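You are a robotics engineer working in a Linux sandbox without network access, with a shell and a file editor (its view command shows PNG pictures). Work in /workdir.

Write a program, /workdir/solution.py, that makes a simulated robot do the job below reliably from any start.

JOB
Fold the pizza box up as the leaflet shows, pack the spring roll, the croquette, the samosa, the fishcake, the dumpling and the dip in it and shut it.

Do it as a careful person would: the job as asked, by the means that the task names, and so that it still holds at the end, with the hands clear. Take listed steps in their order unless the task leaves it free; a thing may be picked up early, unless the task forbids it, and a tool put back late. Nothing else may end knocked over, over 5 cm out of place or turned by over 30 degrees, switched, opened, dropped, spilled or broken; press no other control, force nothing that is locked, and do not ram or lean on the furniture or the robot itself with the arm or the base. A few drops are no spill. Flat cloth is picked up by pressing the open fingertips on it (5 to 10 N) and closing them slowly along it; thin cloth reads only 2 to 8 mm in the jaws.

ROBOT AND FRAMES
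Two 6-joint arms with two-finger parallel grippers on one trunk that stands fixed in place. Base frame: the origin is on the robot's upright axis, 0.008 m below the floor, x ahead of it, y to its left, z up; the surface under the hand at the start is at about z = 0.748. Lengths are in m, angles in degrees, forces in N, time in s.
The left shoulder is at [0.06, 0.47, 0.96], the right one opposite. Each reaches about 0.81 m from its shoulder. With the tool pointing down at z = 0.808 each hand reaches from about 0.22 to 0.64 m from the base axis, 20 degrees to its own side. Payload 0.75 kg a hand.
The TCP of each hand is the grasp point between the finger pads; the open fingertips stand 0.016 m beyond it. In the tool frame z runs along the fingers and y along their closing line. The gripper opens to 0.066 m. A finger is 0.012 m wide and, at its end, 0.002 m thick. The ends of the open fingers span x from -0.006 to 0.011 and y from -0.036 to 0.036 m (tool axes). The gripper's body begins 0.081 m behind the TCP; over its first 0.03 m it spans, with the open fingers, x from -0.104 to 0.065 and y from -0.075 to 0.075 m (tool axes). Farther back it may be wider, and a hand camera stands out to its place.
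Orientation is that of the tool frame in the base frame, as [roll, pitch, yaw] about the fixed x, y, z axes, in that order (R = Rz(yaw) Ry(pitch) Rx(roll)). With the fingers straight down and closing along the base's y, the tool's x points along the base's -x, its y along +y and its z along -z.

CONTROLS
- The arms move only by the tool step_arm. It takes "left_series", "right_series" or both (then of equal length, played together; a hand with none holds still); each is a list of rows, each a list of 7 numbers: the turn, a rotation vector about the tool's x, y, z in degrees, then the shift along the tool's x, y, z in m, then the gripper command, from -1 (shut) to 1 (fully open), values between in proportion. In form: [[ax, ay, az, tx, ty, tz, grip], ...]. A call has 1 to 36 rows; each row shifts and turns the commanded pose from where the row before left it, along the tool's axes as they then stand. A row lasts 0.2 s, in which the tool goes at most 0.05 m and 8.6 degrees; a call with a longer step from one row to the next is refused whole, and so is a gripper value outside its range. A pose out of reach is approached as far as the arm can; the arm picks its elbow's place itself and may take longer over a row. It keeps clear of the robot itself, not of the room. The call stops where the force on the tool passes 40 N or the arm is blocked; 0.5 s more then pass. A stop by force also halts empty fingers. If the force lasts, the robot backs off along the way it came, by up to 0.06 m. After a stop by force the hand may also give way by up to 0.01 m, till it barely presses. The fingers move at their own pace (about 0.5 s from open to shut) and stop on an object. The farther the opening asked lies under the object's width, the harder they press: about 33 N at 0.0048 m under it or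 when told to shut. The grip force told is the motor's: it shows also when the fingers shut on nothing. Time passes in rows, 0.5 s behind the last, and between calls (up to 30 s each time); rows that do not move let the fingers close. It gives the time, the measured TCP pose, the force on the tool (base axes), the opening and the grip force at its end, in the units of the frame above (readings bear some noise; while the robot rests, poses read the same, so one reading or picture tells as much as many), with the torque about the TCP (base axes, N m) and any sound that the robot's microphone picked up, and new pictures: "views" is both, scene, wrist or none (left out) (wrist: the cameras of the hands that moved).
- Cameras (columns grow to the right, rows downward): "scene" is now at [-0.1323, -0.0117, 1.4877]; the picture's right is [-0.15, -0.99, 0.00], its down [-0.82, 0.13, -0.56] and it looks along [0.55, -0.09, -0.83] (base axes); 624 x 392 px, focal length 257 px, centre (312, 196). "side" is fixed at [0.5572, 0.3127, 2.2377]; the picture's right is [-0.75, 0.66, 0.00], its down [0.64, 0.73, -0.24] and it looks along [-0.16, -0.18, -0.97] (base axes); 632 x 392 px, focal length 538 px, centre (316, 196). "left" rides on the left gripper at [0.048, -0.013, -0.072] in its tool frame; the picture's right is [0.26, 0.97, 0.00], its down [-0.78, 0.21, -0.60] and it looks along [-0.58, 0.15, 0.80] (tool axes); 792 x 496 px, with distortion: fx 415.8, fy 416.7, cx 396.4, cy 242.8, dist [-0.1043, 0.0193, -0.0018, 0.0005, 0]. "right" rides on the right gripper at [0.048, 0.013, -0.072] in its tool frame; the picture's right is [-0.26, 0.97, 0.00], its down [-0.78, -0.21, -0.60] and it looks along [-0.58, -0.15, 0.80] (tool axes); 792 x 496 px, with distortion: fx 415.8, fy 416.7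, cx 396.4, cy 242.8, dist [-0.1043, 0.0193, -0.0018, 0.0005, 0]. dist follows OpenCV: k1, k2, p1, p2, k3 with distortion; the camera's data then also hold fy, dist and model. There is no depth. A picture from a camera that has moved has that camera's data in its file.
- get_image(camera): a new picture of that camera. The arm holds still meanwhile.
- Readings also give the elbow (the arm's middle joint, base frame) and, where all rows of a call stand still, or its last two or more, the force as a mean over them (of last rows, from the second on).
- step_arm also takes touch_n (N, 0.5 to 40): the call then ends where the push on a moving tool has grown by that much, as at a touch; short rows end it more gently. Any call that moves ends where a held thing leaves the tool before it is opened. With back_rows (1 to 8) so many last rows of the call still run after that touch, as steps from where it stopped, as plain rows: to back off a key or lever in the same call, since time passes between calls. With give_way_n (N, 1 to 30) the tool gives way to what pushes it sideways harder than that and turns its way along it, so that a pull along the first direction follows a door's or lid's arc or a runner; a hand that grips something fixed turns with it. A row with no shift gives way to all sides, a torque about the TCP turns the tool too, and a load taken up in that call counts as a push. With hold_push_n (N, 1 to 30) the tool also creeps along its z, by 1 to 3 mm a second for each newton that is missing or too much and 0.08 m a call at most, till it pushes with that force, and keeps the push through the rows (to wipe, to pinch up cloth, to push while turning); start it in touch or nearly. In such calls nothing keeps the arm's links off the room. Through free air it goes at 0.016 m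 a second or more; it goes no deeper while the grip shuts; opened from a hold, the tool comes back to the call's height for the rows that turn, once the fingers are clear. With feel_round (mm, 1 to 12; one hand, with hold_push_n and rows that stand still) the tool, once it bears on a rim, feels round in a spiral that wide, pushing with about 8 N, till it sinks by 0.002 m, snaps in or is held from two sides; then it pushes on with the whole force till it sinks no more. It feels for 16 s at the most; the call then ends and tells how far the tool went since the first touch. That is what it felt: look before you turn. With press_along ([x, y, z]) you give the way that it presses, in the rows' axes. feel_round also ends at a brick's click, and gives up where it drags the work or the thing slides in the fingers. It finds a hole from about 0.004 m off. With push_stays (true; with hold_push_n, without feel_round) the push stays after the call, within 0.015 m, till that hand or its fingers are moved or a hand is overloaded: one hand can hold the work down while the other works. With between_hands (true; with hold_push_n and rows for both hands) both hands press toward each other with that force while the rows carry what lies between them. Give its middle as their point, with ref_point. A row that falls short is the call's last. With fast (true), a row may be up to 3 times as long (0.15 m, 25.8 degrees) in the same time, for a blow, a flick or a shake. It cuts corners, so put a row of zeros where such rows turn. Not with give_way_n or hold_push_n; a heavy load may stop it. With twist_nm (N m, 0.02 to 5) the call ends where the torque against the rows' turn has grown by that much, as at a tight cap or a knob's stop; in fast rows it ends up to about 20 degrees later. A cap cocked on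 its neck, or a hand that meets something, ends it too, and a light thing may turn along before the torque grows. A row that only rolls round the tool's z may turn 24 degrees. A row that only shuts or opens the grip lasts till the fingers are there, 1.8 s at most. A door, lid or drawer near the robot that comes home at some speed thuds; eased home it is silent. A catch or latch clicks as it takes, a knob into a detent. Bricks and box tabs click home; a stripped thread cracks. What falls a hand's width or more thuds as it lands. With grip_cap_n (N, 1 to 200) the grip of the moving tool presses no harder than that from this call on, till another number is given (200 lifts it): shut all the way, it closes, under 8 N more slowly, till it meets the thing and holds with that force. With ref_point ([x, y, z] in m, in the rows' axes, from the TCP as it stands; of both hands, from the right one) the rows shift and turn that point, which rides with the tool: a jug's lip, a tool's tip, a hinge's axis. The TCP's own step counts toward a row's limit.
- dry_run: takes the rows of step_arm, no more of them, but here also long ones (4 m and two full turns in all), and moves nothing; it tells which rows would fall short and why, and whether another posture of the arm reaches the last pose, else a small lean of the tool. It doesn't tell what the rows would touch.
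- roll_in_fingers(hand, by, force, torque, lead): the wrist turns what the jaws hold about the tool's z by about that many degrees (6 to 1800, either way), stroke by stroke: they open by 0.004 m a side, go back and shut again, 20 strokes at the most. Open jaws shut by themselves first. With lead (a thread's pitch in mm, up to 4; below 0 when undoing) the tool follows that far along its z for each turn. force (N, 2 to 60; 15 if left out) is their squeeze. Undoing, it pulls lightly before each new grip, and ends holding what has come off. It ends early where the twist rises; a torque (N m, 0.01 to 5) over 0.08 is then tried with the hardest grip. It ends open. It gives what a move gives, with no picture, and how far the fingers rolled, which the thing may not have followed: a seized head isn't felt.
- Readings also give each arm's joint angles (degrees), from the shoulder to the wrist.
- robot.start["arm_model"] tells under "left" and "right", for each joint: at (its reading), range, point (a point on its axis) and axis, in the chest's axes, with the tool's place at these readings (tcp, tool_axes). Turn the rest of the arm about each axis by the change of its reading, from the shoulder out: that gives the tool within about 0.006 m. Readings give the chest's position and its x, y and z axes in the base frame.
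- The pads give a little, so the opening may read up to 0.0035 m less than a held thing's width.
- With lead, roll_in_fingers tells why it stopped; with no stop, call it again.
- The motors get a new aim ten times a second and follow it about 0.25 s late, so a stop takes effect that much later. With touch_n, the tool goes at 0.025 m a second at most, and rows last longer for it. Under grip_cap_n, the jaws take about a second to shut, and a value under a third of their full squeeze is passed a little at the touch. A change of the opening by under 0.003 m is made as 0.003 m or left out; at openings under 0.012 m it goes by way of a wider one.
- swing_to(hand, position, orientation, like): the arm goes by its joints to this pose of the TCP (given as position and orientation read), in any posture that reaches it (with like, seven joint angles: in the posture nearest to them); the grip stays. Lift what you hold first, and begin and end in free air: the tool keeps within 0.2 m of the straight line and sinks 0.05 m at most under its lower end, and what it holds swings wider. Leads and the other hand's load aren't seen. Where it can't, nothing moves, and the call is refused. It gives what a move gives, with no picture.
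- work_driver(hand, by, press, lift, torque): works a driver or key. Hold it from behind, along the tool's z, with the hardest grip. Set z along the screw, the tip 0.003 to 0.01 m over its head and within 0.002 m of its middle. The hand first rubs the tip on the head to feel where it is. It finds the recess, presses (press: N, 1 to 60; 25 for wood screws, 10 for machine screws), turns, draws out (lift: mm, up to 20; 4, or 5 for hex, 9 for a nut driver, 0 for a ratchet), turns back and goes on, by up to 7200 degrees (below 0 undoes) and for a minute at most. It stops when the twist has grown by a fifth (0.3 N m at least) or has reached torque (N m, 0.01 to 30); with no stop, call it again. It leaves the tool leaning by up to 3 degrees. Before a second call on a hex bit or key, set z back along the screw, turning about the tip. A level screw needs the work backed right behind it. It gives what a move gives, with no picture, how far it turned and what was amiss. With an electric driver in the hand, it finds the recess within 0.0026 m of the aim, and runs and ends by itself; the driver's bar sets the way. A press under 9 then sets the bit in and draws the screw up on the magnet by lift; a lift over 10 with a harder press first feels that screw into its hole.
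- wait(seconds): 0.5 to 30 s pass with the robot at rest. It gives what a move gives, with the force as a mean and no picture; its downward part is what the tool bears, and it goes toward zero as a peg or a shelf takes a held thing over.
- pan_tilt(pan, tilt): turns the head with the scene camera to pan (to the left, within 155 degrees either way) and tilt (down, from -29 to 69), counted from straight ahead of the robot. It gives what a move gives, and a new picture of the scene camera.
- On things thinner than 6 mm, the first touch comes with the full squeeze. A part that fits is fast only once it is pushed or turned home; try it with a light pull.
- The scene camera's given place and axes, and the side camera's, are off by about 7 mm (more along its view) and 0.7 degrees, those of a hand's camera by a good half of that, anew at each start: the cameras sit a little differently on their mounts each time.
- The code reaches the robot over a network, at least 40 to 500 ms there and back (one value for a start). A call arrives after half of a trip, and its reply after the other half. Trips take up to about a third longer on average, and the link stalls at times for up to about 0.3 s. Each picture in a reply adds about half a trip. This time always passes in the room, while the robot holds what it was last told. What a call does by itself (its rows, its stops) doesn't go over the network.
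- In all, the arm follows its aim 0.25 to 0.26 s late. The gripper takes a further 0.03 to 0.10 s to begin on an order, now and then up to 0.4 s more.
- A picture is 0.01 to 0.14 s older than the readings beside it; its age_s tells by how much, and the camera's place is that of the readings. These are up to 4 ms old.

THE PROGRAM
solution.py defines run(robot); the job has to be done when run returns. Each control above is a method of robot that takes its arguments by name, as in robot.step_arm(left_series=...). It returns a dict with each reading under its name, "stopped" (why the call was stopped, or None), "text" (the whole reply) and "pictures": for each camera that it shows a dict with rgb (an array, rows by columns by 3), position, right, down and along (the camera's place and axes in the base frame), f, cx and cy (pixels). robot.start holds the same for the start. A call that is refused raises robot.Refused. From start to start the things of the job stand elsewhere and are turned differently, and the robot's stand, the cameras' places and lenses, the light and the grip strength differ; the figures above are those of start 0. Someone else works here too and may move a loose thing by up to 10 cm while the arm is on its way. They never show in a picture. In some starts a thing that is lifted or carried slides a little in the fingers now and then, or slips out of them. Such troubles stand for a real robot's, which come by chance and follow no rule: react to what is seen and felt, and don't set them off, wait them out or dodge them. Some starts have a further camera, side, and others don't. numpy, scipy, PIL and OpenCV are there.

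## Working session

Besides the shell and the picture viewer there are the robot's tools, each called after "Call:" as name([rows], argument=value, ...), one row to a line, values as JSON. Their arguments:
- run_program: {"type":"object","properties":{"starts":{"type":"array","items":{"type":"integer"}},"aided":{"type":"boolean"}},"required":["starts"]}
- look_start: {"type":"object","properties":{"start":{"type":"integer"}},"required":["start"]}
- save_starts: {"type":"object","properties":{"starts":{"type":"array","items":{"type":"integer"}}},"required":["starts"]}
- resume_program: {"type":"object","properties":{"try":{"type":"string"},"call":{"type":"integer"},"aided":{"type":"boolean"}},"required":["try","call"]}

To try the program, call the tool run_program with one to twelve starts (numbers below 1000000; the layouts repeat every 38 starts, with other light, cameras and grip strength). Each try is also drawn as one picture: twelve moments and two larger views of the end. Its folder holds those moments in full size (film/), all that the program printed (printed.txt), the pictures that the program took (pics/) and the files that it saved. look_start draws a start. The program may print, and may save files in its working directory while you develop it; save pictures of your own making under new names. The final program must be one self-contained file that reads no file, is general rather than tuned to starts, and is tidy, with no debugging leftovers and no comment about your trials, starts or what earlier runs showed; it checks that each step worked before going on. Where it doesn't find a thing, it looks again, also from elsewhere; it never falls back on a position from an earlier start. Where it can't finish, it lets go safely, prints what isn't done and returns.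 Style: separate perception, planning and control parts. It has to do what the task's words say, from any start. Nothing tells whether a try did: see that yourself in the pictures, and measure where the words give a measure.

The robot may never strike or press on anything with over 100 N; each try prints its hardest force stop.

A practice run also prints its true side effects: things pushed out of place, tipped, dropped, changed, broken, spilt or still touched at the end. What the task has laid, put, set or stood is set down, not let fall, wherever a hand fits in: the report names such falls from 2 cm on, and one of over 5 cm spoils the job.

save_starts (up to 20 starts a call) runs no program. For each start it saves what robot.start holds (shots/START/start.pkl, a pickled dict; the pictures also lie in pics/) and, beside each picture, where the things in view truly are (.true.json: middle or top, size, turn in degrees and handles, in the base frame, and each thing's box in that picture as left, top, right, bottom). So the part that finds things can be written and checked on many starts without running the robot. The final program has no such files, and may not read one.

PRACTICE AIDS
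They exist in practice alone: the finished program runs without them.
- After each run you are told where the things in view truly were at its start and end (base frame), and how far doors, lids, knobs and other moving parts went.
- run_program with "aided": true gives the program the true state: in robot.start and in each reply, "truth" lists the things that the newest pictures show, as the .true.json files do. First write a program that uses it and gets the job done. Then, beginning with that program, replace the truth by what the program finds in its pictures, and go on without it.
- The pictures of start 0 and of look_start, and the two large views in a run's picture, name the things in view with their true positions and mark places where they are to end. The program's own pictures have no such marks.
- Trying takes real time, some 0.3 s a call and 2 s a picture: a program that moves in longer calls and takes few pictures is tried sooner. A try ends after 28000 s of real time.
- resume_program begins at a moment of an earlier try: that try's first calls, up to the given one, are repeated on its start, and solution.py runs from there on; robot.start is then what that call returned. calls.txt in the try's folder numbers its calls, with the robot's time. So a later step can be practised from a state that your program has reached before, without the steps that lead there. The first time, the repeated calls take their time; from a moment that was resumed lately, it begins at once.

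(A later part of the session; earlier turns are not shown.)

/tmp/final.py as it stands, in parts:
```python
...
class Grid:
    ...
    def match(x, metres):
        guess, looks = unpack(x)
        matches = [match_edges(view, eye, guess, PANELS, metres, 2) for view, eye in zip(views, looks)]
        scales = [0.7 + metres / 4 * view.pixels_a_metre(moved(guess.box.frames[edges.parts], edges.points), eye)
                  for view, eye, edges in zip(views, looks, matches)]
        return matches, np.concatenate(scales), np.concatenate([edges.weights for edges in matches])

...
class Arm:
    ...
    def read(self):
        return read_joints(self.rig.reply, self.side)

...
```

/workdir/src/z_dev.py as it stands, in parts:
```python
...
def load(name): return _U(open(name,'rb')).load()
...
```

```bash
cd /workdir && cat src/d_zfood.py src/i_food.py && cat dev/cl.py && cat ov.sh && ls runs/102_start416 | head -40
```

```text
# ===========================================================================
# Planning: taking the foods to the box
# ===========================================================================

CARRY_HEIGHT = 0.07  # of a food's underside over the table
FOOD_HOVER = shift(0.022, 0, -0.075)  # from a grip to where the hand's camera sees the whole food
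Stage = namedtuple("Stage", "merit side grip goal")  # the hand's pose in the food's frame, and the food's next frame


def width_of(name):
    return np.ptp(FOODS[name].outline[:, 1])


def grips_on(name):
    """Hand poses in a food's frame, and the merit of each: the more upright the better."""
    step, height = FOODS[name].grip_step, np.clip(FOODS[name].height / 2, 0.01, 0.012)
    turns = product(range(0, 360, step), (0, -15, 15, -25, 25, -33, 33), (0, -15, 15, -28, 28) if step == 180 else [0])
    yaw, pitch, roll = np.transpose([angles for angles in turns if np.hypot(*angles[1:]) < 34])
    poses = flat_pose(0, 0, height, yaw) @ turn(Y, pitch) @ turn(X, roll) @ DOWN @ shift(z=0.0065 - abs(roll) / 20000)
    return poses, 1 - (pitch / 55) ** 2 - (roll / 40) ** 2


def carry_path(world, start, goal):
    """A food's frames on its level way from over the start to over the goal."""
    start, goal = [shift(z=world.table_height + CARRY_HEIGHT - frame[2, 3]) @ frame for frame in (start, goal)]
    return np.array([start, *between(start, goal, 0.02, 6)])


class FoodPlanner:
    """Finds the hand, the grip and the place for one food's next move."""

    def __init__(self, planner, name):
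        self.planner, self.world, self.name = planner, planner.world, name
        self.grips, self.grip_merits = grips_on(name)
        self.others = [FOOD_SOLIDS[other].at(frame) for other, frame in self.world.foods.items() if other != name]
        self.things = [(LEAFLET.at(self.world.leaflet), 0.015)]
        self.things += [(solid, -0.005) for solid in self.others + self.world.box.solids[1:]]

    def ease(self, side, poses):
        poses = np.stack([poses, poses @ FOOD_HOVER, shift(z=CARRY_HEIGHT) @ poses])
        ease = np.zeros(poses.shape[1:-2])
        able = joint_margin(joints_for(side, poses)).min(0) > 0
        if able.any():
            ease[able] = self.planner.ease(side, poses[:, able], width_of(self.name) + 0.008, self.things).min(0)
        return np.where(ease > 0.2, np.minimum(ease, 0.7), 0)

    def can_carry(self, side, grip, start, goal):
        q = joints_for(side, carry_path(self.world, start, goal) @ grip) - self.planner.calibration.offsets[side]
        return joint_margin(q).min() > 0 and abs(np.diff(q, axis=0)).max() < 40

    def free(self, frames):
        """Those of the frames at which the food touches no other."""
        rim = apply(frames, np.vstack([rim_of(FOODS[self.name].outline, 0.004)[0], np.zeros(3)]))
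        return frames[np.min([solid.distance(rim).min(-1) for solid in self.others + ROBOT_BODY], axis=0) > 0.003]

    def best_stage(self, start, goals):
        stages = []
        for side in HANDS:
            merits = self.ease(side, start @ self.grips) * self.grip_merits
            grips = self.grips[merits > 0]
            merits = self.ease(side, goals[:, None] @ grips) * merits[merits > 0]
            merits *= 1 - abs(yaw_of(inverse(start) @ goals))[:, None] / 900
            stages += [Stage(merits[i, j], side, grips[j], goals[i]) for i, j in np.argwhere(merits > 0)]
        stages.sort(key=lambda stage: -stage.merit)
        return next((stage for stage in stages if self.can_carry(stage.side, stage.grip, start, stage.goal)), None)

    def slots(self):
        """The food's frames at its place in the box or, if that is taken, at the nearest free one."""
        slot = np.array(FOODS[self.name].slot)
        yaws = (90, 270) if FOODS[self.name].period == 180 else range(0, 360, 30)
        for spot in [slot, *sorted(product(np.linspace(-0.05, 0.05, 11), repeat=2), key=lambda s: np.linalg.norm(s - slot))]:
            frames = self.free(self.world.box.frame @ flat_pose(*spot, CARD / 2, yaws))
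            if len(frames):
                return frames
        raise Setback(f"there is no room for the {self.name} in the box")

    def is_home(self):
        return np.linalg.norm(place(self.world.foods[self.name]) - place(self.slots()[0])) < 0.02

    def halfway_places(self):
        """Places on the board or in the box where one hand can leave the food for the other, the likeliest first."""
        spots = [self.world.board @ shift(x, y, BOARD_HEIGHT)
                 for x, y in product(np.linspace(-0.06, 0.06, 5), np.linspace(-0.12, 0.12, 9))]
        spots += [self.world.box.frame @ shift(x, y, CARD / 2) for x, y in product((-0.04, 0), (-0.04, -0.01))]
        spots.sort(key=lambda spot: max(np.linalg.norm(place(spot) - SHOULDER[side]) for side in HANDS))
        places = [self.free(spot @ turn(Z, range(0, 360, 30))) for spot in spots]
        return [frames for frames in places if len(frames)][:12]

    def next_stage(self):
        """The move to the food's slot or, if no hand can make that, to a place from which one can."""
        start, slots = self.world.foods[self.name], self.slots()
        stage = self.best_stage(start, slots)
        for frames in [] if stage else self.halfway_places():
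            onward = [self.best_stage(frame, slots) is not None for frame in frames]
            stage = self.best_stage(start, frames[onward])
            if stage:
                break
        if stage is None:
            raise Setback(f"no hand can take the {self.name} to the box")
        return stage


# ===========================================================================
# Control: packing
# ===========================================================================

FOOD_SQUEEZE = 4  # N; soft food keeps a dent from 7 N on


def bring_box_near(bench):
    raise_back_wall(bench)
    bench.release_hold()
    tasks = [closing_task(*rounded_angles(bench.box, LID)), *[reach_task(food.slot) for food in reversed(FOODS.values())]]
    bench.move_box(tasks)


def sight_food(bench, arm, name):
    """Finds a food precisely from close above; tells whether it lies where it was thought to, else forgets its place."""
    world = bench.world
    expected, period = world.foods.pop(name), FOODS[name].period
    found = find_foods(bench.rig.views([arm.side]), [name], place(expected), 0, expected[2, 3], world.solids()).get(name)
    if found is None or np.linalg.norm(place(found) - place(expected)) > 0.02:
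        return False
    turned = (yaw_of(found) - yaw_of(expected) + period / 2) % period - period / 2
    world.foods[name] = flat_pose(*place(found), yaw_of(expected) + turned)
    return abs(turned) < 12


def seek_food(bench, name):
    """Looks over the board, the box and the table round them, from more and more places, till the food is found."""
    world, arm = bench.world, bench.arms["right"]
    bench.rest(bench.arms["left"])
    ends = apply(world.board, [(0, -0.08, 0), (0, 0.08, 0)])
    middle = (place(world.board) + place(bench.box.frame)) / 2
    search = partial(find_foods, middle=middle, reach=0.33, height=world.table_height + BOARD_HEIGHT / 2)
    stances, views = [arm.joints], bench.rig.views(HANDS)
    for targets in [middle], ends, [place(bench.box.frame), middle], [*ends, place(bench.box.frame)]:
        for target in targets:
            for q in most_varied(bench.viewpoints(arm, [target], 0.3, (-35, -15, 5)), stances, 1):
                stances.append(q)
                bench.travel(arm, forward(arm.side, q), FULL_GAP)
                views += bench.rig.views([arm.side])
        found = search(views, [name], solids=world.solids())
        if found:
            break
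    found = found or search(views, FOODS, solids=bench.box.solids)
    world.foods |= {food: world.on_surface(frame) for food, frame in found.items()}
    if name not in found:
        raise Setback(f"the {name} was not found")


def pick(arm, name, pose):
    """Takes a food softly; tells whether it sits well in the jaws."""
    arm.move(pose @ shift(z=-0.04), gap=width_of(name) + 0.018)
    arm.settle()
    arm.move(pose, metres=0.008)
    dbg('pick lag',mm(place(arm.hand)-place(pose))) #DBG
    if not arm.is_held_up(0.007):
        arm.settle(0.002)
        arm.stay(4, gap=0, squeeze=FOOD_SQUEEZE)
        arm.shut(FOOD_SQUEEZE)
        fsnap(arm,name) #DBG
        if -0.005 < arm.gap - FOODS[name].gap < 0.008:
            return True
    arm.let_go(width_of(name) + 0.018)
    arm.back_off(0.07)
    return False


def set_down(arm, pose):
    arm.move(shift(z=0.012) @ pose, metres=0.012)
    arm.settle(0.003)
    arm.move(shift(z=0.001) @ pose, metres=0.004)
    dbg('place lag',mm(place(arm.hand)-place(arm.aim)),'g%.1f'%(arm.gap*1e3)) #DBG
    arm.carrying = False
    arm.stay(4, gap=arm.gap + 0.012)
    arm.back_off(0.055, metres=0.012)
    arm.move(pose @ FOOD_HOVER, gap=FULL_GAP)


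def carry(world, arm, name, stage):
    """Takes the held food to the stage's goal; if it slips out or the arm is held up, its place is left unknown."""
    start = world.foods.pop(name)
    path = carry_path(world, start, stage.goal) @ stage.grip
    arm.carrying = True
    try:
        arm.move(path[0], metres=0.012)
        arm.take_bearings()
        arm.move(*path[1:], path[-1], shift(z=0.024) @ stage.goal @ stage.grip, degrees=6)
        set_down(arm, stage.goal @ stage.grip)
        world.foods[name] = stage.goal
    except Setback:
        arm.carrying = False
        arm.move(*[shift(z=path[0, 2, 3] - arm.aim[2, 3]) @ arm.aim] * 5)
        if abs(arm.gap - FOODS[name].gap) < 0.008:
            arm.move(path[0])
            set_down(arm, start @ stage.grip)


def pack(bench, name):
    world = bench.world

    def is_packed():
        return name in world.foods and FoodPlanner(bench.planner, name).is_home()

    for _ in attempts(is_packed, f"the {name} did not get into the box", 8):
        if name not in world.foods:
            seek_food(bench, name)
            continue
        stage = FoodPlanner(bench.planner, name).next_stage()
        dbg('stage',name,stage.side,'tilt',round(np.degrees(np.arccos(-stage.grip[2,2]))),'merit %.2f'%stage.merit,mm(place(world.foods[name])),'->',mm(place(stage.goal))) #DBG
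        arm = bench.arms[stage.side]
        bench.rest(bench.arms[OTHER[stage.side]])
        bench.travel(arm, world.foods[name] @ stage.grip @ FOOD_HOVER, FULL_GAP)
        if sight_food(bench, arm, name) and pick(arm, name, world.foods[name] @ stage.grip):
            carry(world, arm, name, stage)
            if name in world.foods:
                sight_food(bench, arm, name)
            bench.look(arm)


exec(open('/workdir/dev/lib.py').read())
d=rundir(sys.argv[1]); L=pickle.load(open(d+'/log.pkl','rb')); cal,w,looks=load(d+'/looks.pkl'); n0=load(d+'/ck_end.pkl')[0]-len(L)+1; a,b=int(sys.argv[2]),int(sys.argv[3])
for i in range(a,min(b+1,n0+len(L))):
    n,k,r=L[i-n0]
    if n!='step_arm': continue
    F=([l['result'][0] for l in looks if l['n']<=i and l['result']] or [w.box.frame])[-1]
    for h in HANDS:
        if h+'_series' in k:
            R=np.array(k[h+'_series']); q=read_joints(r,h); H=inverse(F)@forward(h,q+cal.offsets[h]); g=r[h+'_finger_gap']; T=apply(H,[(0,g/2,0),(0,-g/2,0)])*1e3
            print(i,h[0],len(R),'%.0f,%.0f,%.1f|%.0f,%.0f,%.1f'%tuple(T.ravel()),'F%d,%d,%d'%tuple(r[h+'_wrist_force']),'g%.1f/%.0f f%.0f'%(g*1e3,(R[-1,6]+1)*33,r[h+'_finger_force']),*(q.round().astype(int) if i==a or len(sys.argv)>4 else ()),(r['stopped'] or '')[:40])
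#!/bin/bash
# ov.sh 085
for d in /workdir/runs/$1_start*; do echo "== ${d#*runs/} $(grep -E "CK" $d/out.txt | sed -E 's/\[([0-9]+)\] CK ([0-9a-z]+) .*/\2:\1/' | tr '\n' ' ')"; grep -E "EXC|HEARD|GAVE|NOTE" $d/out.txt | sed -E "s/\('([a-z_A-Z<>]+)', [0-9]+\)/\1/g; s/stopped in row//; s/the force on the tool passed its limit at//; s/\(the readings are from after the stop\)//; s/; the commanded pose.*//" | cut -c1-170 | head -${2:-8}; done
c0000_left.jpg
c0000_right.jpg
c0000_scene.jpg
c0000_side.jpg
c0003_right.jpg
c0006_right.jpg
c0009_right.jpg
c0012_left.jpg
c0015_left.jpg
c0018_left.jpg
c0021_left.jpg
c0024_left.jpg
c0026_scene.jpg
c0029_left.jpg
c0032_left.jpg
c0035_left.jpg
c0038_left.jpg
c0041_left.jpg
c0046_right.jpg
c0049_right.jpg
c0052_right.jpg
c0055_right.jpg
c0058_right.jpg
c0062_left.jpg
c0063_right.jpg
c0064_scene.jpg
c0067_left.jpg
c0068_right.jpg
c0069_scene.jpg
c0088_left.jpg
c0089_right.jpg
c0090_scene.jpg
c0093_left.jpg
c0094_scene.jpg
c0098_left.jpg
c0099_right.jpg
c0100_scene.jpg
c0123_left.jpg
c0124_right.jpg
c0125_scene.jpg
```

```bash
cd /workdir && ./ov.sh 102 2>&1 | cut -c1-200 | head -40; cat src/e_arm.py
```

```text
== 102_start415 0:65 1:388 2:513 3:588 4:640 5:678 6:697 7:721 8:747 9:773 10:796 11:821 12:848 13:870 14:927 end:927 
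[570] HEARD click, click
== 102_start416 0:64 1:435 2:556 3:638 4:687 5:771 6:794 7:818 end:993 
[623] HEARD click, click
[670] NOTE the left forearm leant on something, up to 7 N 
[701] EXC [fold_wings, twist, overfold] Setback('the card slipped out of the jaws')
[828] EXC [pack, pick, settle, stay, follow] Setback('the right arm was  1 (right hand):  41 N 
[851] EXC [pack, pick, settle, stay, follow] Setback('the right arm was  1 (right hand):  41 N 
[870] EXC [pack, pick, settle, stay, follow] Setback('the right arm was  1 (right hand):  41 N 
[889] EXC [pack, pick, settle, stay, follow] Setback('the right arm was  1 (right hand):  45 N 
[909] EXC [pack, pick, settle, stay, follow] Setback('the right arm was  1 (right hand):  40 N 
== 102_start417 0:65 1:431 2:542 3:622 4:693 5:729 6:750 7:772 8:830 9:859 10:908 11:932 12:957 13:979 14:1032 end:1032 
[604] HEARD click, click
== 102_start418 0:65 1:412 2:521 3:598 4:648 5:685 6:702 7:726 8:748 9:781 10:803 11:826 12:852 13:880 14:936 end:936 
[156] EXC [fold_sides, pry_up, pry_once, lean_to, move, follow] Setback('the left arm was  2 (left hand):  40 N 
[580] HEARD click, click
== 102_start419 0:66 end:340 
[271] EXC [fold_sides, pry_up, get_ready] Setback('the box could not be brought to a place where the hands can work on it')
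[282] EXC [fold_sides, pry_up, get_ready] Setback('the box could not be brought to a place where the hands can work on it')
[290] EXC [fold_sides, pry_up, get_ready] Setback('the box could not be brought to a place where the hands can work on it')
[298] EXC [fold_sides, pry_up, get_ready] Setback('the box could not be brought to a place where the hands can work on it')
[306] EXC [fold_sides, pry_up, get_ready] Setback('the box could not be brought to a place where the hands can work on it')
[314] EXC [fold_sides, pry_up, get_ready] Setback('the box could not be brought to a place where the hands can work on it')
[322] EXC [fold_sides, pry_up, get_ready] Setback('the box could not be brought to a place where the hands can work on it')
[330] EXC [fold_sides, pry_up, get_ready] Setback('the box could not be brought to a place where the hands can work on it')
== 102_start420 0:64 1:439 2:544 3:640 4:693 5:751 6:768 7:789 8:816 9:841 10:887 11:910 12:933 13:964 14:1015 end:1015 
[135] EXC [fold_sides, pry_up, pry_once, lean_to, move, follow] Setback('the left arm was  5 (left hand):  40 N 
[392] EXC [fold_sides, pry_up, pry_once, lean_to, move] Setback("a pose is out of the left arm's reach")
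[623] HEARD click, click
[677] NOTE the left forearm leant on something, up to 8 N 
== 102_start421 0:64 1:368 2:490 3:561 4:614 5:653 6:670 7:694 8:721 9:753 10:780 11:807 12:830 13:855 14:906 end:906 
[547] HEARD click, click
[598] NOTE the left forearm leant on something, up to 5 N 
== 102_start422 0:65 1:398 2:511 3:581 4:635 5:672 6:694 7:718 8:746 9:775 10:801 11:825 12:850 13:874 14:926 end:926 
[569] HEARD click, click
== 102_start423 0:65 1:371 2:486 3:579 4:644 5:684 6:705 7:727 8:754 9:799 10:846 11:871 12:897 13:923 14:975 end:975 
[565] HEARD click, click
== 102_start424 0:64 1:408 2:523 3:596 4:662 5:700 6:719 7:746 8:770 9:818 10:874 11:899 12:932 13:956 14:1014 end:1014 
[582] HEARD click, click
== 102_start425 0:64 1:416 2:532 3:620 4:689 5:726 6:744 7:766 8:812 9:866 10:916 11:941 12:966 13:987 14:1038 end:1038 
# ===========================================================================
# Control: the arms
# ===========================================================================

JOINT_STIFFNESS = np.array([80, 220, 200, 80, 100, 20])  # N m a radian
MOST_ROWS = 36
MOST_TRIM = 3  # degrees
FULL_SQUEEZE = 200  # as a cap, this leaves the jaws all their strength
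EMPTY_GAP = 0.0008  # jaws that read less than this hold nothing


class Rig:
    """The robot's arms and cameras, and its newest readings."""

    def __init__(self, robot):
        self.robot, self.reply, self.calibration = robot, robot.start, Calibration()
        self.arms = {side: Arm(self, side) for side in HANDS}
        self.clicks = 0

    def call(self, control, **arguments):
        try:
            reply = getattr(self.robot, control)(**arguments)
        except self.robot.Refused as refusal:
            raise Setback(f"the robot refused {control}: {refusal}") from refusal
        self.clicks += reply.get("heard", "").count("click")
        return reply

    def wait(self, seconds):
        self.reply = self.call("wait", seconds=seconds)

    def views(self, cameras):
        self.wait(0.5)
        return [View(self.reply | self.call("get_image", camera=camera), camera, self.calibration) for camera in cameras]


class Arm:
    """Moves the true fingertips of one soft arm, allowing for sag, friction and wanted forces."""

    def __init__(self, rig, side):
        self.rig, self.side = rig, side
        self.trim = np.zeros(6)  # what is left of the following error, learnt on the way
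        self.heading = np.zeros(6)  # the way each joint last turned, from -1 to 1
        self.force, self.finger = np.zeros(3), 0
        self.gap_asked = FULL_GAP
        self.carrying = False  # whether it matters if a thing leaves the jaws
        self.stops = 0
        self.goal = self.read()  # joint angles as they should read
        self.command = forward(side, self.goal + self.give(self.goal)[0]) @ inverse(TIP)
        if np.linalg.norm(step_of(DOWN @ self.command)[:3]) < 3:
            self.command[:3, :3] = DOWN[:3, :3]

    def read(self):
        return read_joints(self.rig.reply, self.side)

    @property
    def offsets(self):
        return self.rig.calibration.offsets[self.side]

    @property
    def joints(self):
        return self.goal + self.offsets

    @property
    def aim(self):
        return forward(self.side, self.joints)

    @property
    def hand(self):
        return forward(self.side, self.read() + self.offsets)

    @property
    def gap(self):
        return self.rig.reply[f"{self.side}_finger_gap"]

    @property
    def balls(self):
        return arm_balls(self.side, self.joints, self.gap)

    def fingertip(self, finger):
        return place(self.hand @ shift(y=finger * self.gap / 2))

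    def finger_toward(self, direction):
        return np.sign(self.aim[:3, 1] @ direction)

    def give(self, q):
        """Lead that each joint needs against the arm's weight, and against its friction."""
        elbow, wrist, hand = arm_chain(self.side, q)
        load = (8.7 * elbow + 8.9 * wrist + 2.9 * place(hand) - 20.5 * SHOULDER[self.side]) @ turn(Z, q[0])[:3, 0]
        return np.array([0, 0.4 - 0.24 * load, -0.3, 0, 0, 0]), np.array([0.33, 0.11 * abs(load), 0.42, 0.05, 0.07, 0.3])

    def rows_to(self, q):
        """Rows that bring the read joint angles to q while the fingertips exert the present force."""
        self.heading = np.clip(self.heading + (q - self.goal) / 0.25, -1, 1)
        self.goal = q
        sag, friction = self.give(q)
        lead = friction * self.heading
        if self.force.any():
            points = place(forward(self.side, q + np.eye(7, 6) / 100) @ shift(y=self.finger * self.gap / 2))
            push = np.degrees((points[:6] - points[6]) @ self.force / np.radians(0.01) / JOINT_STIFFNESS)
            lead = push + np.where(lead * push < 0, lead * np.exp(-(push / friction) ** 2), lead)
        rows, ahead = [], np.minimum(q + sag + lead + self.trim, JOINT_STOPS)
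        for pose in between(self.command, forward(self.side, ahead) @ inverse(TIP), 0.049, 8.5):
            rows.append([*step_of(inverse(self.command) @ pose).tolist(), 2 * self.gap_asked / FULL_GAP - 1])
            self.command = pose
        return rows

    def follow(self, path, gap=None, squeeze=None, push=None, finger=None):
        """Goes through true joint angles.

        The jaws go to the gap with the squeeze (N) at most. The push (N, base axes) is built up on the way,
        at the finger on that side of the tool's y axis or, with 0, at both. What is left out stays as it was.
        """
        self.gap_asked = self.gap_asked if gap is None else float(np.clip(gap, 0, FULL_GAP))
        self.finger = self.finger if finger is None else finger
        options = {} if squeeze is None else {"grip_cap_n": float(squeeze)}
        steps = list(zip(path, np.linspace(self.force, self.force if push is None else push, len(path) + 1)[1:]))
        while steps:
            rows, sources, start = [], [], self.command
            for i, (q, self.force) in enumerate(steps):
                rows += self.rows_to(q - self.offsets)
                sources += [i] * (len(rows) - len(sources))
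                if len(rows) > MOST_ROWS - 4:
                    break
            self.rig.reply = reply = self.rig.call("step_arm", **{f"{self.side}_series": rows}, **options)
            trouble = reply["stopped"]
            if not trouble:
                steps = steps[sources[self.rows_run(start, rows) - 1] + 1:]
                continue
            self.take_stock()
            if self.carrying or "left the tool" not in trouble:
                self.force, self.stops = np.zeros(3), self.stops + 1
                raise Setback(f"the {self.side} arm was {trouble}")
            steps = steps[sources[min(int(re.search(r"row (\d+)", trouble)[1]), len(rows)) - 1]:]

    def rows_run(self, start, rows):
        """How many rows were run: one that falls short is its call's last, and the command stays where it got to."""
        note = self.rig.reply.get(f"{self.side} hand out of reach, approached as far as the arm can", "")
        shortfall = re.search(r"row (\d+):.*? short by ([\d.]+) m and ([\d.]+) degrees", note)
        if not shortfall:
            return len(rows)
        *whole, last = np.array(rows)[:int(shortfall[1]), :6]
        length = np.linalg.norm(last[3:]) + np.linalg.norm(last[:3]) / 1000
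        missing = float(shortfall[2]) + float(shortfall[3]) / 1000
        self.command = reduce(np.matmul, map(step_pose, [*whole, last * max(1 - missing / (length + 1e-9), 0)]), start)
        return len(whole) + 1

    def take_stock(self):
        """At a stop the robot commands the pose that it measures, from which the shoulder then sags."""
        self.goal = self.read()
        self.command = forward(self.side, self.goal + self.give(self.goal)[0] * (0, 0.68, 0, 0, 0, 0)) @ inverse(TIP)
        self.trim = np.zeros(6)

    def take_bearings(self):
        """Learns the following error in free air. One that is too large for sag means that a command was cut short."""
        self.trim += self.goal - self.read()
        if abs(self.trim).max() > MOST_TRIM:
            sag, friction = self.give(self.read())
            self.command = forward(self.side, self.read() + sag + friction * self.heading) @ inverse(TIP)
            self.trim = np.zeros(6)

    def move(self, *poses, metres=0.02, degrees=5, **options):
        """Goes straight from pose to pose, by at most the given metres and degrees a row."""
        steps = [step for pair in zip((self.aim, *poses), poses) for step in between(*pair, metres, degrees)]
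        path = joints_for(self.side, np.array(steps))
        if joint_margin(path - self.offsets).min() < -4:
            raise Setback(f"a pose is out of the {self.side} arm's reach")
        self.follow(path, **options)

    def back_off(self, distance, **options):
        self.move(self.aim @ shift(z=-distance), **options)

    def stay(self, rows=3, **options):
        self.follow([self.joints] * rows, **options)

    @property
    def lag(self):
        return np.linalg.norm(place(self.hand) - place(self.aim))

    def is_held_up(self, by):
        return place(self.hand)[2] > place(self.aim)[2] + by

    def settle(self, within=0.0015):
        """Takes up the following error, unless the hand turns out to rest on something."""
        trim, first_lag = self.trim, self.lag
        for _ in range(4):
            if self.lag < within:
                return
            lag = self.goal - self.read()
            self.trim = np.clip(self.trim + lag * [0.8, 0.8, 0.8, 0.5, 0.5, 0.5], -MOST_TRIM, MOST_TRIM)
            self.heading = np.clip(self.heading + lag / 0.15, -1, 1)
            self.stay(1)
        if self.lag > max(0.75 * first_lag, 0.003):
            dbg('blocked settle',mm(first_lag),mm(self.lag)) #DBG
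            self.trim = trim

    def press(self, push, finger=0):
        """Builds up a push on what the fingertips touch, at the depth where they are found to bear."""
        self.stay(push=0.4 * push, finger=finger)
        short = (self.fingertip(finger) - place(self.aim @ shift(y=finger * self.gap / 2))) @ unit(push)
        self.move(*[shift(*short * unit(push)) @ self.aim] * 3, push=push)
        missing = (push + self.rig.reply[f"{self.side}_wrist_force"]) @ unit(push)
        if missing > 3:
            self.stay(push=push + missing * unit(push))

    def shut(self, squeeze):
        """Closes the jaws till they come to rest."""
        for _ in range(6):
            before = self.gap
            self.stay(4, gap=0, squeeze=squeeze)
            if self.gap < CARD or self.gap > before - 0.0005:
                return

    def grip_card(self):
        self.shut(FULL_SQUEEZE)
        if not EMPTY_GAP < self.gap < 0.012:
            raise Setback(f"the {self.side} hand missed the card")

    def let_go(self, gap):
        """Stops pushing before the jaws open, so that the fingers neither jump nor drag."""
        if self.force.any():
            self.move(*[shift(z=0.003) @ self.aim] * 2, push=0)
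        self.stay(gap=gap)
```

```bash
cd /workdir && awk -F'[][]' '$2>=816 && $2<=875' runs/102_start416/out.txt | cut -c1-220 | head -40; python3 dev/cl.py 102_416 819 830 q; cat dev/ims.py; ls runs/102_start416 | grep -E "c08[2-5]"
```

```text
[818] look 59 box 352 64 y-0.4
[818] CK 7 t=1679 real=2024
[818] stage spring roll right tilt 29 merit 0.32 287 -356 742 -> 300 99 735
[822] foods 1 spr76:?
[824] pick lag 2 -1 4
[828] STOPPED stopped in row 1 (right hand): the force on the tool passed its limit at 41 N (the readings are from after the
[828] EXC [('pack', 2473), ('pick', 2417), ('settle', 1790), ('stay', 1772), ('follow', 1731)] Setback('the right arm was stopped in row 1 (right hand): the force on the tool passed its limit at 41 N (the readings are fr
[839] look 60 box 353 65 y-0.3
[839] stage spring roll right tilt 29 merit 0.32 286 -358 742 -> 301 100 735
[842] foods 2 spr77:?
[847] pick lag 2 -2 3
[851] STOPPED stopped in row 1 (right hand): the force on the tool passed its limit at 41 N (the readings are from after the
[851] EXC [('pack', 2473), ('pick', 2417), ('settle', 1790), ('stay', 1772), ('follow', 1731)] Setback('the right arm was stopped in row 1 (right hand): the force on the tool passed its limit at 41 N (the readings are fr
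[862] look 61 box 353 66 y-0.3
[862] stage spring roll right tilt 29 merit 0.32 286 -358 742 -> 302 101 735
[865] foods 3 spr77:?
[867] pick lag 4 -4 3
[870] STOPPED stopped in row 1 (right hand): the force on the tool passed its limit at 41 N (the readings are from after the
[870] EXC [('pack', 2473), ('pick', 2417), ('settle', 1790), ('stay', 1772), ('follow', 1731)] Setback('the right arm was stopped in row 1 (right hand): the force on the tool passed its limit at 41 N (the readings are fr
819 l 24 -31,371,301.1|-96,360,301.7 F3,0,1 g66.1/66 f0 14 -26 121 -28 88 95 
820 r 11 -81,-471,79.4|-17,-470,64.5 F1,-1,1 g66.1/66 f0 -5 11 134 29 54 -114 
823 r 2 -77,-437,56.5|-33,-436,45.9 F0,0,1 g45.1/45 f0 2 15 136 34 48 -113 
824 r 6 -83,-421,24.1|-41,-421,14.0 F0,-7,18 g43.4/45 f0 5 21 137 41 41 -118 
825 r 1 -82,-421,23.5|-41,-420,13.9 F-4,-10,26 g42.3/45 f0 5 21 138 42 41 -119 
826 r 1 -82,-421,22.9|-41,-420,13.5 F-1,-12,34 g42.0/45 f0 5 21 138 42 41 -119 
827 r 1 -82,-420,23.0|-41,-420,13.4 F-6,-11,38 g42.3/45 f0 5 21 138 42 41 -119 
828 r 1 -83,-421,23.8|-41,-420,13.8 F-2,-2,7 g43.7/45 f0 5 21 138 42 41 -119 stopped in row 1 (right hand): the force
829 l 3 -33,371,302.6|-99,360,303.0 F0,0,-1 g66.1/66 f0 14 -27 121 -28 88 95 
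830 r 3 -96,-420,28.7|-38,-419,13.9 F-9,-5,17 g60.5/64 f0 5 20 138 41 42 -119 
exec(open('/workdir/dev/lib.py').read())
# ims.py RUN scale cols call[:x0,y0,x1,y1]...
d=rundir(sys.argv[1]); sc=float(sys.argv[2]); ims=[]; labels=[]
for a in sys.argv[4:]:
    n,_,crop=a.partition(':')
    for f in sorted(glob.glob(d+'/c%04d_*.jpg'%int(n))):
        im=cv2.imread(f)
        if crop: x0,y0,x1,y1=map(int,crop.split(',')); im=im[y0:y1,x0:x1]
        k=min(792*sc/im.shape[1],496*sc/im.shape[0]); ims.append(cv2.resize(im,None,fx=k,fy=k,interpolation=cv2.INTER_AREA if k<1 else cv2.INTER_CUBIC)); labels.append(os.path.basename(f)[1:-4])
if os.path.exists('/tmp/m.png'): os.remove('/tmp/m.png')
sheet(ims,int(sys.argv[3]),labels=labels)
c0822_right.jpg
c0834_scene.jpg
c0837_left.jpg
c0838_right.jpg
c0839_scene.jpg
c0842_right.jpg
c0857_scene.jpg
```

```bash
cd /workdir && python3 dev/ims.py 102_416 0.8 2 822 834 842 839 && ls runs/102_start416/film
```

```text
00_0s.png
01_251s.png
02_713s.png
03_966s.png
04_1160s.png
05_1427s.png
06_1563s.png
07_1705s.png
08_1755s.png
09_1802s.png
10_1874s.png
11_1899s.png
```

View /tmp/m.png

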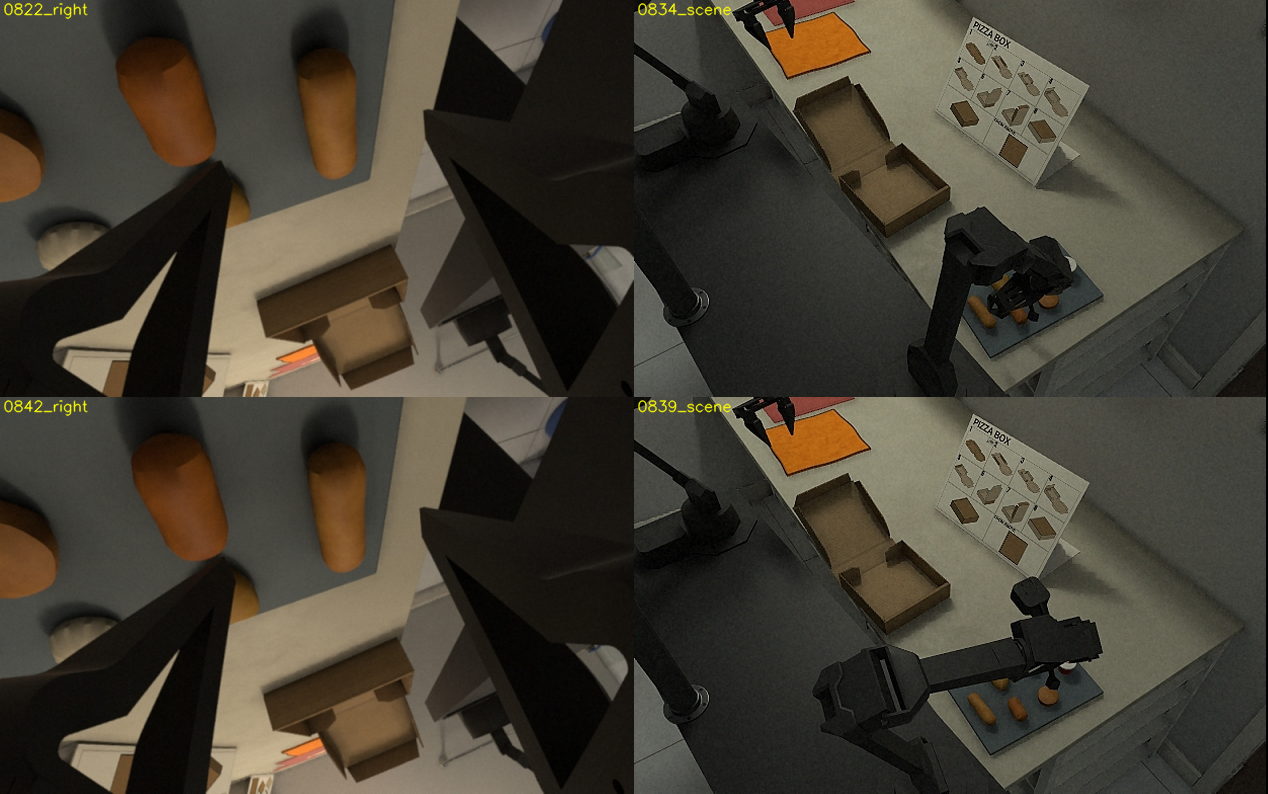

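```bash
cd /workdir && cat dev/lib.py && cat > dev/picks.py <<'E'
exec(open('/workdir/dev/lib.py').read())
import re
for g in sys.argv[1:]:
  for d in sorted(glob.glob('/workdir/runs/'+g+'_*')):
    try: L=pickle.load(open(d+'/log.pkl','rb')); n0=load(d+'/ck_end.pkl')[0]-len(L)+1
    except Exception: continue
    out=[]; st=None
    for line in open(d+'/out.txt'):
        m=re.match(r'\[(\d+)\] stage (\w+).* (\w+) tilt (\d+)',line)
        if m: st=m
        m=re.match(r'\[(\d+)\] pick lag (\S+) (\S+) (\S+)',line)
        if m:
            i=int(m[1]); side=st[3]; F=[L[j-n0][2][side+'_wrist_force'][2] for j in range(i,min(i+6,n0+len(L))) if L[j-n0][0]=='step_arm']
            out.append('%s%s:%s/%d/%d'%(st[2][:2],st[4],m[4],F[0],max(F)))
    print(d[-3:],*out)
E
python3 dev/picks.py 095 100 101 102
```

```text
import pickle,json,glob,sys,time,os
for f in sorted(glob.glob('/workdir/src/[a-y]_*.py')): exec(compile(open(f).read(),f,'exec'))
np.set_printoptions(precision=3,suppress=True,linewidth=200)
def things(s):
    T={}
    for f in glob.glob(f'/workdir/shots/{s}/pics/*.true.json'):
        for t in json.load(open(f))['things']: T[t['name']]=t
    return T
def overlay(view,world,eye=None,names=PARTS,scale=1.0):
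    eye=view.eye if eye is None else eye; im=np.clip(view.colour[...,::-1]*view.calibration.gains[view.camera][::-1]*190,0,255).astype(np.uint8).copy(); im[view.hidden,0]=110
    e=match_edges(view,eye,world,names,0.002,3); uv=view.project(moved(part_frames(world)[e.parts],e.points),eye); im=cv2.resize(im,None,fx=scale,fy=scale,interpolation=cv2.INTER_AREA)
    for p,w in zip((uv+0.5)*scale-0.5,e.weights): cv2.circle(im,np.int32(p*16).tolist(),20,(0,0,255) if w==0 else (0,255,0) if w==1 else (255,255,0),-1,16,4)
    return im
def sheet(ims,cols,out='/tmp/m.png',labels=None):
    h=max(i.shape[0] for i in ims);w=max(i.shape[1] for i in ims); S=np.zeros((h*((len(ims)+cols-1)//cols),w*cols,3),np.uint8)
    for k,i in enumerate(ims):
        S[k//cols*h:,k%cols*w:][:i.shape[0],:i.shape[1]]=i
        if labels: cv2.putText(S,str(labels[k]),(k%cols*w+3,k//cols*h+14),0,0.5,(0,255,255),1,16)
    cv2.imwrite(out,S)
exec(compile(open('/workdir/src/z_dev.py').read(),'/workdir/src/z_dev.py','exec'))
def rundir(n): return sorted(glob.glob(f'/workdir/runs/{n}*'))[0] if '_' not in str(n) else '/workdir/runs/%s_start%s'%tuple(n.split('_'))
def revive(d,l,cal):
    v=View.__new__(View); v.camera=l['camera']; v.calibration=cal; v.picture=l['picture']|{'rgb':cv2.imread(d+'/'+l['picture']['file'])[...,::-1]}; v.joints=l['joints']; v.gaps=l['gaps']; v.hidden=v.robot_mask()
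    colour=cv2.GaussianBlur(v.picture["rgb"].astype(np.float32),(0,0),1.0)+3; v.colour=colour/np.percentile(colour[...,0][~v.hidden],80); return v
def offline_world(s):
    f,b,l,m,foods=pickle.load(open('/workdir/dev/worlds.pkl','rb'))[s]; w=World(Box(f),b,l); w.table_map=m; w.foods=foods; return w
def plan_pic(w,boxes,k=0.75):
    im=np.uint8(np.dstack([w.table_map[0]>0,w.table_map[1]>0,w.table_map[0]>0])*200).copy(); P=lambda F,o:[np.int32(TABLE_GRID.cells(apply(F,at_height(o,0)))[:,::-1])]
    im[:45]//=2; cv2.fillPoly(im,P(w.board,BOARD_OUTLINE),(150,80,30)); cv2.fillPoly(im,P(w.leaflet,rectangle(.0965,.21)+(.0965,0)),(0,200,255))
    for n,F in w.foods.items(): cv2.fillPoly(im,P(F,FOODS[n].outline),(255,255,255))
    for b,c in zip(boxes,[(0,0,0),(0,0,255),(255,0,0),(255,0,255),(0,120,0),(0,120,120)]*3):
        for n,F in zip(PANELS,b.frames): cv2.polylines(im,P(F,PANELS[n].outline),True,c)
    return cv2.resize(im[::-1,::-1][30:,40:340],None,fx=k,fy=k,interpolation=cv2.INTER_AREA)
310 sp33:2/1/2 cr0:-1/0/2 cr15:3/1/2 sa0:0/1/1 sa15:0/2/2 fi25:1/2/2 du25:-1/2/2 di15:0/2/2
311 sp0:0/1/2 sp0:0/1/1 cr0:0/1/2 cr0:0/2/2 sa0:-1/2/2 sa0:0/2/3 fi33:0/3/3 du25:2/2/2 di15:1/1/3
312 sp29:1/6/6 cr21:2/6/8 sa33:1/2/2 fi25:-1/2/2 du0:2/1/2 di15:0/2/2
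313 sp29:1/7/9 cr21:2/5/15 sa33:1/0/3 fi25:2/2/3 du0:1/2/2 di0:2/1/1
314 sp15:0/2/2 cr28:4/5/12 sa33:-1/2/2 fi0:2/2/4 fi15:-2/2/2 du0:1/1/3 du0:-5/1/2 di15:1/1/2
316 sp29:2/3/3 cr0:0/2/2 cr15:2/2/3 sa25:0/2/2 fi0:0/2/2 fi15:1/1/2 du33:0/2/2 di15:1/2/2
317 sp15:2/2/2 sp0:0/1/1 cr15:1/1/1 cr0:-2/1/2 sa0:0/1/3 sa0:0/1/3 fi15:-1/4/4 du25:-1/3/3 di15:-2/1/1
318 sp0:-1/2/2 cr21:3/3/10 sa15:1/2/2 fi0:3/1/1 fi0:0/2/5 du25:1/2/2 di25:3/1/3
324 sp0:-3/4/4 cr15:3/3/5 sa15:0/3/4 fi0:-1/0/2 fi0:0/1/2 du25:1/2/2 di25:1/2/2
325 sp29:3/4/9 cr21:2/6/11 sa33:0/5/5 fi25:0/6/6 du15:1/2/2 di0:1/1/3
329
331 sp33:-1/2/2 cr15:1/1/2 cr0:2/1/1 sa15:2/1/2 sa0:-1/2/4 fi25:2/1/2 du15:0/1/1 di15:0/2/2
342
343 sp15:1/1/3 cr21:2/3/8 sa33:0/2/2 fi15:0/1/2 du0:1/1/1 di0:0/1/1
344 sp29:3/4/7 cr15:-1/2/2 cr0:1/2/2 sa33:0/4/4 fi25:0/7/11 du15:2/0/3 du0:2/2/2 di15:0/2/2
345 sp15:0/1/2 cr21:2/2/6 sa25:-1/4/4 fi15:-2/3/3 du15:0/1/1 di0:1/1/1
346 sp29:3/9/19 cr21:3/11/20 sa33:1/4/4 fi15:-1/2/2 du0:1/2/2 di0:0/1/1
347 sp15:1/2/5 cr15:1/1/1 cr0:1/1/2 sa15:0/1/3 sa0:-1/2/2 fi33:2/3/4 du25:1/2/2 di15:-1/2/2
353
358 sp29:2/4/10 cr29:2/7/11 sa33:-1/5/5 fi25:-1/2/2 du15:0/2/3 di0:2/1/1
359 sp29:2/2/12 cr21:2/2/9 sa33:1/2/3 fi15:0/2/3 du15:0/1/1 di0:2/1/3
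360 sp21:4/5/11 sp0:1/2/3 cr21:0/3/3 sa0:0/1/3 sa0:-4/2/2 sa0:-1/1/2 fi15:2/1/2 du25:1/2/3 di15:0/1/1
361
379 sp33:-1/2/3 cr15:-2/1/1 cr0:-1/1/3 sa15:0/4/5 sa15:-1/2/4 fi25:0/9/9 du15:0/2/2 di15:0/2/2
395
402 sp31:4/4/13 cr15:0/1/2 cr0:0/1/3 sa15:0/2/2 sa15:1/2/2 fi25:0/1/2 du15:0/1/2 di15:-2/2/2
403 sp29:1/4/5 sp15:3/1/2 cr21:2/2/3 sa33:1/2/4 sa33:-1/1/1 fi15:-2/1/1 du15:-1/1/2 di0:-3/1/1
404 sp21:3/3/7 sp0:1/1/3 cr21:3/5/8 sa33:1/2/2 fi15:1/1/1 du15:-1/3/3 di0:-1/1/1 di0:0/1/4
406 sp29:4/6/11 cr21:2/7/17 sa33:1/3/3 fi15:2/1/2 du15:0/2/2 di0:0/2/2
408 sp29:2/10/22 sp29:2/10/27 sp29:2/11/24 sp29:2/7/20 sp29:2/2/14 cr29:3/9/19 sa33:0/3/3 fi15:0/2/2 du15:-1/1/1 di0:2/1/2
409 sp28:6/8/16 sp0:0/1/2 cr21:3/2/9 sa25:0/6/6 fi15:2/2/2 du15:3/2/2 di0:0/1/2
410 sp29:4/9/28 cr21:4/10/24 sa33:1/4/7 fi15:1/4/4 du15:-1/1/2 di25:0/3/6
411 sp29:1/9/9 cr29:2/9/18 sa25:1/5/5 fi15:1/2/2 du15:1/2/2 di0:1/2/3
412 sp29:2/10/21 cr21:2/2/9 sa33:0/6/6 fi25:0/2/2 du15:-1/2/2 di15:-1/2/2
413
414 sp29:3/1/3 cr21:1/5/5 sa33:1/1/2 fi15:1/2/2 du15:1/1/2 di0:1/2/2
415 sp15:0/1/1 cr21:2/7/7 sa33:0/2/4 fi15:0/1/1 du15:-1/2/2 di0:1/1/3
416 sp29:4/18/38 sp29:3/19/36 sp29:3/22/32 sp29:3/20/30 sp29:3/19/31 sp29:3/19/35 sp29:3/21/31 sp29:3/20/36 sp29:3/17/33
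417 sp21:4/5/12 sp0:3/4/7 cr21:3/3/11 sa0:-1/5/5 sa0:-1/1/2 fi15:0/1/1 du25:0/1/1 di15:0/2/2
418 sp15:0/1/3 cr21:4/10/17 sa25:0/1/2 fi15:1/3/3 du15:1/2/2 di0:0/2/2
419
420 sp29:2/5/10 cr29:2/-3/3 sa0:0/2/3 sa0:-1/2/2 fi15:1/2/2 du15:0/2/2 di0:1/1/1
421 sp15:0/1/1 cr21:2/3/9 sa25:1/2/3 fi15:1/1/2 du15:0/2/2 di0:0/2/2
422 sp29:2/7/16 cr29:2/-1/9 sa33:1/2/3 fi25:0/3/3 du15:2/2/2 di0:2/2/3
423 sp15:2/2/2 cr15:1/1/1 cr0:-1/2/2 sa15:3/2/4 sa0:1/2/2 fi33:0/2/3 du15:-1/2/2 di15:-1/1/2
424 sp33:1/1/2 cr0:0/2/2 cr15:0/3/3 sa0:1/3/3 sa15:-2/1/4 fi25:-1/0/2 du25:2/2/3 di15:2/2/2
425 sp0:-1/2/2 sp0:2/2/2 cr0:-3/3/3 cr0:-2/1/1 sa0:-1/2/4 sa0:-2/2/2 fi33:3/2/3 du25:-1/1/1 di15:0/2/2
426 sp0:0/1/2 cr21:1/6/7 sa25:0/1/2 fi15:0/2/2 du15:1/0/2 di15:-1/0/2
```

```bash
cd /workdir && grep -E "stage|pick lag|place lag|grip" runs/101_start408/out.txt | head -16; a=$(grep -m1 "pick lag" runs/101_start408/out.txt | sed -E 's/\[([0-9]+)\].*/\1/'); python3 dev/cl.py 101_408 $((a-2)) $((a+10)); a=$(grep -m1 "pick lag" runs/102_start422/out.txt | sed -E 's/\[([0-9]+)\].*/\1/'); python3 dev/cl.py 102_422 $((a-2)) $((a+18)); grep -h "place lag" runs/10[12]*/out.txt | awk '{print $6}' | sort -n | uniq -c
```

```text
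[724] stage spring roll right tilt 29 merit 0.26 374 -303 760 -> 322 96 753
[732] pick lag -3 0 2
[740] stage spring roll right tilt 29 merit 0.26 375 -303 760 -> 322 96 753
[746] pick lag -2 1 2
[755] stage spring roll right tilt 29 merit 0.26 374 -304 760 -> 322 96 753
[760] pick lag -2 0 2
[768] stage spring roll right tilt 29 merit 0.26 375 -303 760 -> 322 96 753
[774] pick lag -1 0 2
[792] stage spring roll right tilt 29 merit 0.27 379 -302 760 -> 322 96 753
[801] pick lag 1 1 2
[814] place lag -1 -2 -1 g23.1
[823] stage croquette right tilt 29 merit 0.32 447 -330 760 -> 428 82 753
[829] pick lag 1 -1 3
[839] place lag 1 2 5 g28.1
[848] stage samosa right tilt 33 merit 0.18 443 -246 760 -> 380 120 753
[854] pick lag -2 1 0
731 r 3 2,-347,55.6|-39,-362,45.1 F0,1,2 g44.9/45 f0 
732 r 6 14,-359,22.9|-27,-375,12.4 F-4,0,10 g45.2/45 f1 
733 r 1 16,-359,23.1|-25,-374,12.5 F-8,-3,12 g45.5/45 f2 
734 r 1 17,-359,22.9|-24,-374,12.3 F-5,0,14 g45.2/45 f1 
735 r 1 17,-359,23.0|-24,-374,12.1 F-7,0,21 g45.2/45 f1 
736 r 1 17,-359,22.7|-24,-374,12.1 F-9,-2,22 g44.9/45 f0 
737 r 4 11,-361,20.4|-22,-374,12.1 F-10,-1,22 g36.3/0 f3 
738 r 4 11,-361,20.4|-21,-374,12.1 F-10,-1,22 g36.0/0 f3 
739 r 3 17,-358,23.2|-24,-374,12.6 F1,0,0 g45.2/45 f0 
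740 r 4 -6,-338,75.4|-48,-354,65.0 F0,0,-4 g45.2/45 f0 
741 r 1 -4,-315,74.8|-64,-338,59.7 F-2,-4,1 g66.0/66 f0 
725 r 1 57,-330,57.2|98,-343,46.7 F5,0,-2 g44.8/45 f0 16 26 111 41 46 -88 
726 r 1 58,-331,55.7|99,-344,45.1 F-4,-1,0 g44.8/45 f0 
727 r 6 55,-313,22.9|96,-326,12.7 F-5,-4,7 g44.5/45 f0 
728 r 1 56,-312,22.7|98,-325,12.6 F-6,-4,11 g44.2/45 f0 
729 r 1 57,-311,22.5|98,-324,12.3 F-7,-6,14 g44.2/45 f0 
730 r 1 57,-311,22.4|98,-324,12.2 F-4,-5,13 g44.2/45 f0 
731 r 1 57,-311,22.3|98,-324,12.1 F-2,-4,16 g44.2/45 f0 
732 r 4 68,-314,18.3|91,-322,12.6 F1,0,9 g24.9/0 f3 
733 r 4 68,-314,18.3|91,-322,12.6 F1,-1,9 g24.9/0 f3 
734 r 6 59,-311,69.9|82,-318,63.8 F-1,-1,-3 g24.6/0 f2 
735 r 23 -65,34,35.8|-41,37,30.2 F0,1,1 g24.6/0 f2 
736 r 1 -65,34,23.9|-41,36,18.2 F0,0,1 g24.6/0 f2 
737 r 3 -66,33,12.7|-43,36,6.9 F-5,-10,5 g24.4/0 f2 
738 r 4 -72,35,15.0|-37,39,6.4 F-1,-2,2 g36.4/36 f0 
739 r 5 -54,12,66.4|-19,16,58.1 F5,9,-2 g36.4/36 f0 
740 r 2 -60,-20,76.1|3,-12,61.0 F6,8,-1 g65.5/66 f0 
      3 -3
     16 -2
     26 -1
     36 0
     23 1
     14 2
      9 3
      2 4
      2 5
      2 6
      2 7
```

```bash
cd /workdir && grep -H "place lag" runs/10[12]*/out.txt | awk '$6>=5' | while read l; do r=$(echo $l | sed -E 's#runs/([0-9]+)_start([0-9]+).*#\1_\2#'); a=$(echo $l | sed -E 's/.*\[([0-9]+)\].*/\1/'); echo $r $(grep stage runs/${r/_/_start}/out.txt | awk -F'[][]' -v a=$a '$2<a' | tail -1); python3 dev/cl.py $r $((a-1)) $((a+1)); done
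```

```text
101_403 [827] stage samosa right tilt 33 merit 0.11 530 -162 754 -> 402 109 747
844 r 1 -4,82,30.1|21,40,29.5 F4,10,-3 g48.6/0 f2 65 65 41 -25 54 55 
845 r 3 -4,79,13.7|20,37,13.4 F0,0,1 g48.6/0 f2 
846 r 4 -7,85,13.7|23,33,13.1 F0,0,2 g60.8/61 f0 
101_408 [823] stage croquette right tilt 29 merit 0.32 447 -330 760 -> 428 82 753
838 r 1 40,24,16.4|67,21,22.9 F0,0,1 g28.1/0 f5 56 58 54 1 40 -33 
839 r 3 41,26,11.5|68,23,18.1 F-1,-1,5 g28.1/0 f4 
840 r 4 35,26,9.9|74,22,19.3 F-1,-1,0 g39.9/40 f0 
101_409 [927] stage croquette right tilt 21 merit 0.33 617 -246 755 -> 441 67 748
948 r 1 68,22,25.4|41,24,18.1 F-4,-6,1 g28.5/0 f3 56 63 43 -5 54 153 
949 r 3 69,24,19.4|42,26,12.0 F-2,-4,0 g28.5/0 f4 
950 r 4 75,24,18.0|36,27,7.4 F1,2,1 g40.5/40 f0 
101_410 [947] stage dumpling right tilt 15 merit 0.40 569 -152 743 -> 390 18 736
964 r 1 56,-43,19.5|19,-43,19.4 F0,1,-3 g36.6/0 f4 54 54 63 7 53 138 
965 r 3 58,-40,13.6|22,-40,13.2 F0,-1,1 g36.6/0 f4 
966 r 4 64,-40,12.7|15,-40,12.2 F-3,-2,1 g48.6/49 f0 
102_415 [747] stage croquette right tilt 21 merit 0.35 524 -350 754 -> 388 95 747
763 r 1 70,21,24.4|42,23,17.2 F-5,-9,1 g28.5/0 f4 62 61 45 -11 52 158 
764 r 3 70,24,18.7|43,26,11.3 F0,-1,2 g28.5/0 f3 
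765 r 4 75,21,17.0|36,24,6.7 F-4,-8,1 g40.5/40 f0 
102_418 [748] stage croquette right tilt 21 merit 0.35 535 -277 750 -> 402 80 743
771 r 1 68,21,22.9|40,23,15.6 F1,2,-2 g29.0/0 f3 60 61 49 -10 52 156 
772 r 3 70,24,18.6|42,26,11.1 F-1,-2,1 g29.0/0 f3 
773 r 4 74,23,17.8|35,26,7.4 F-4,-8,2 g40.9/41 f0 
```

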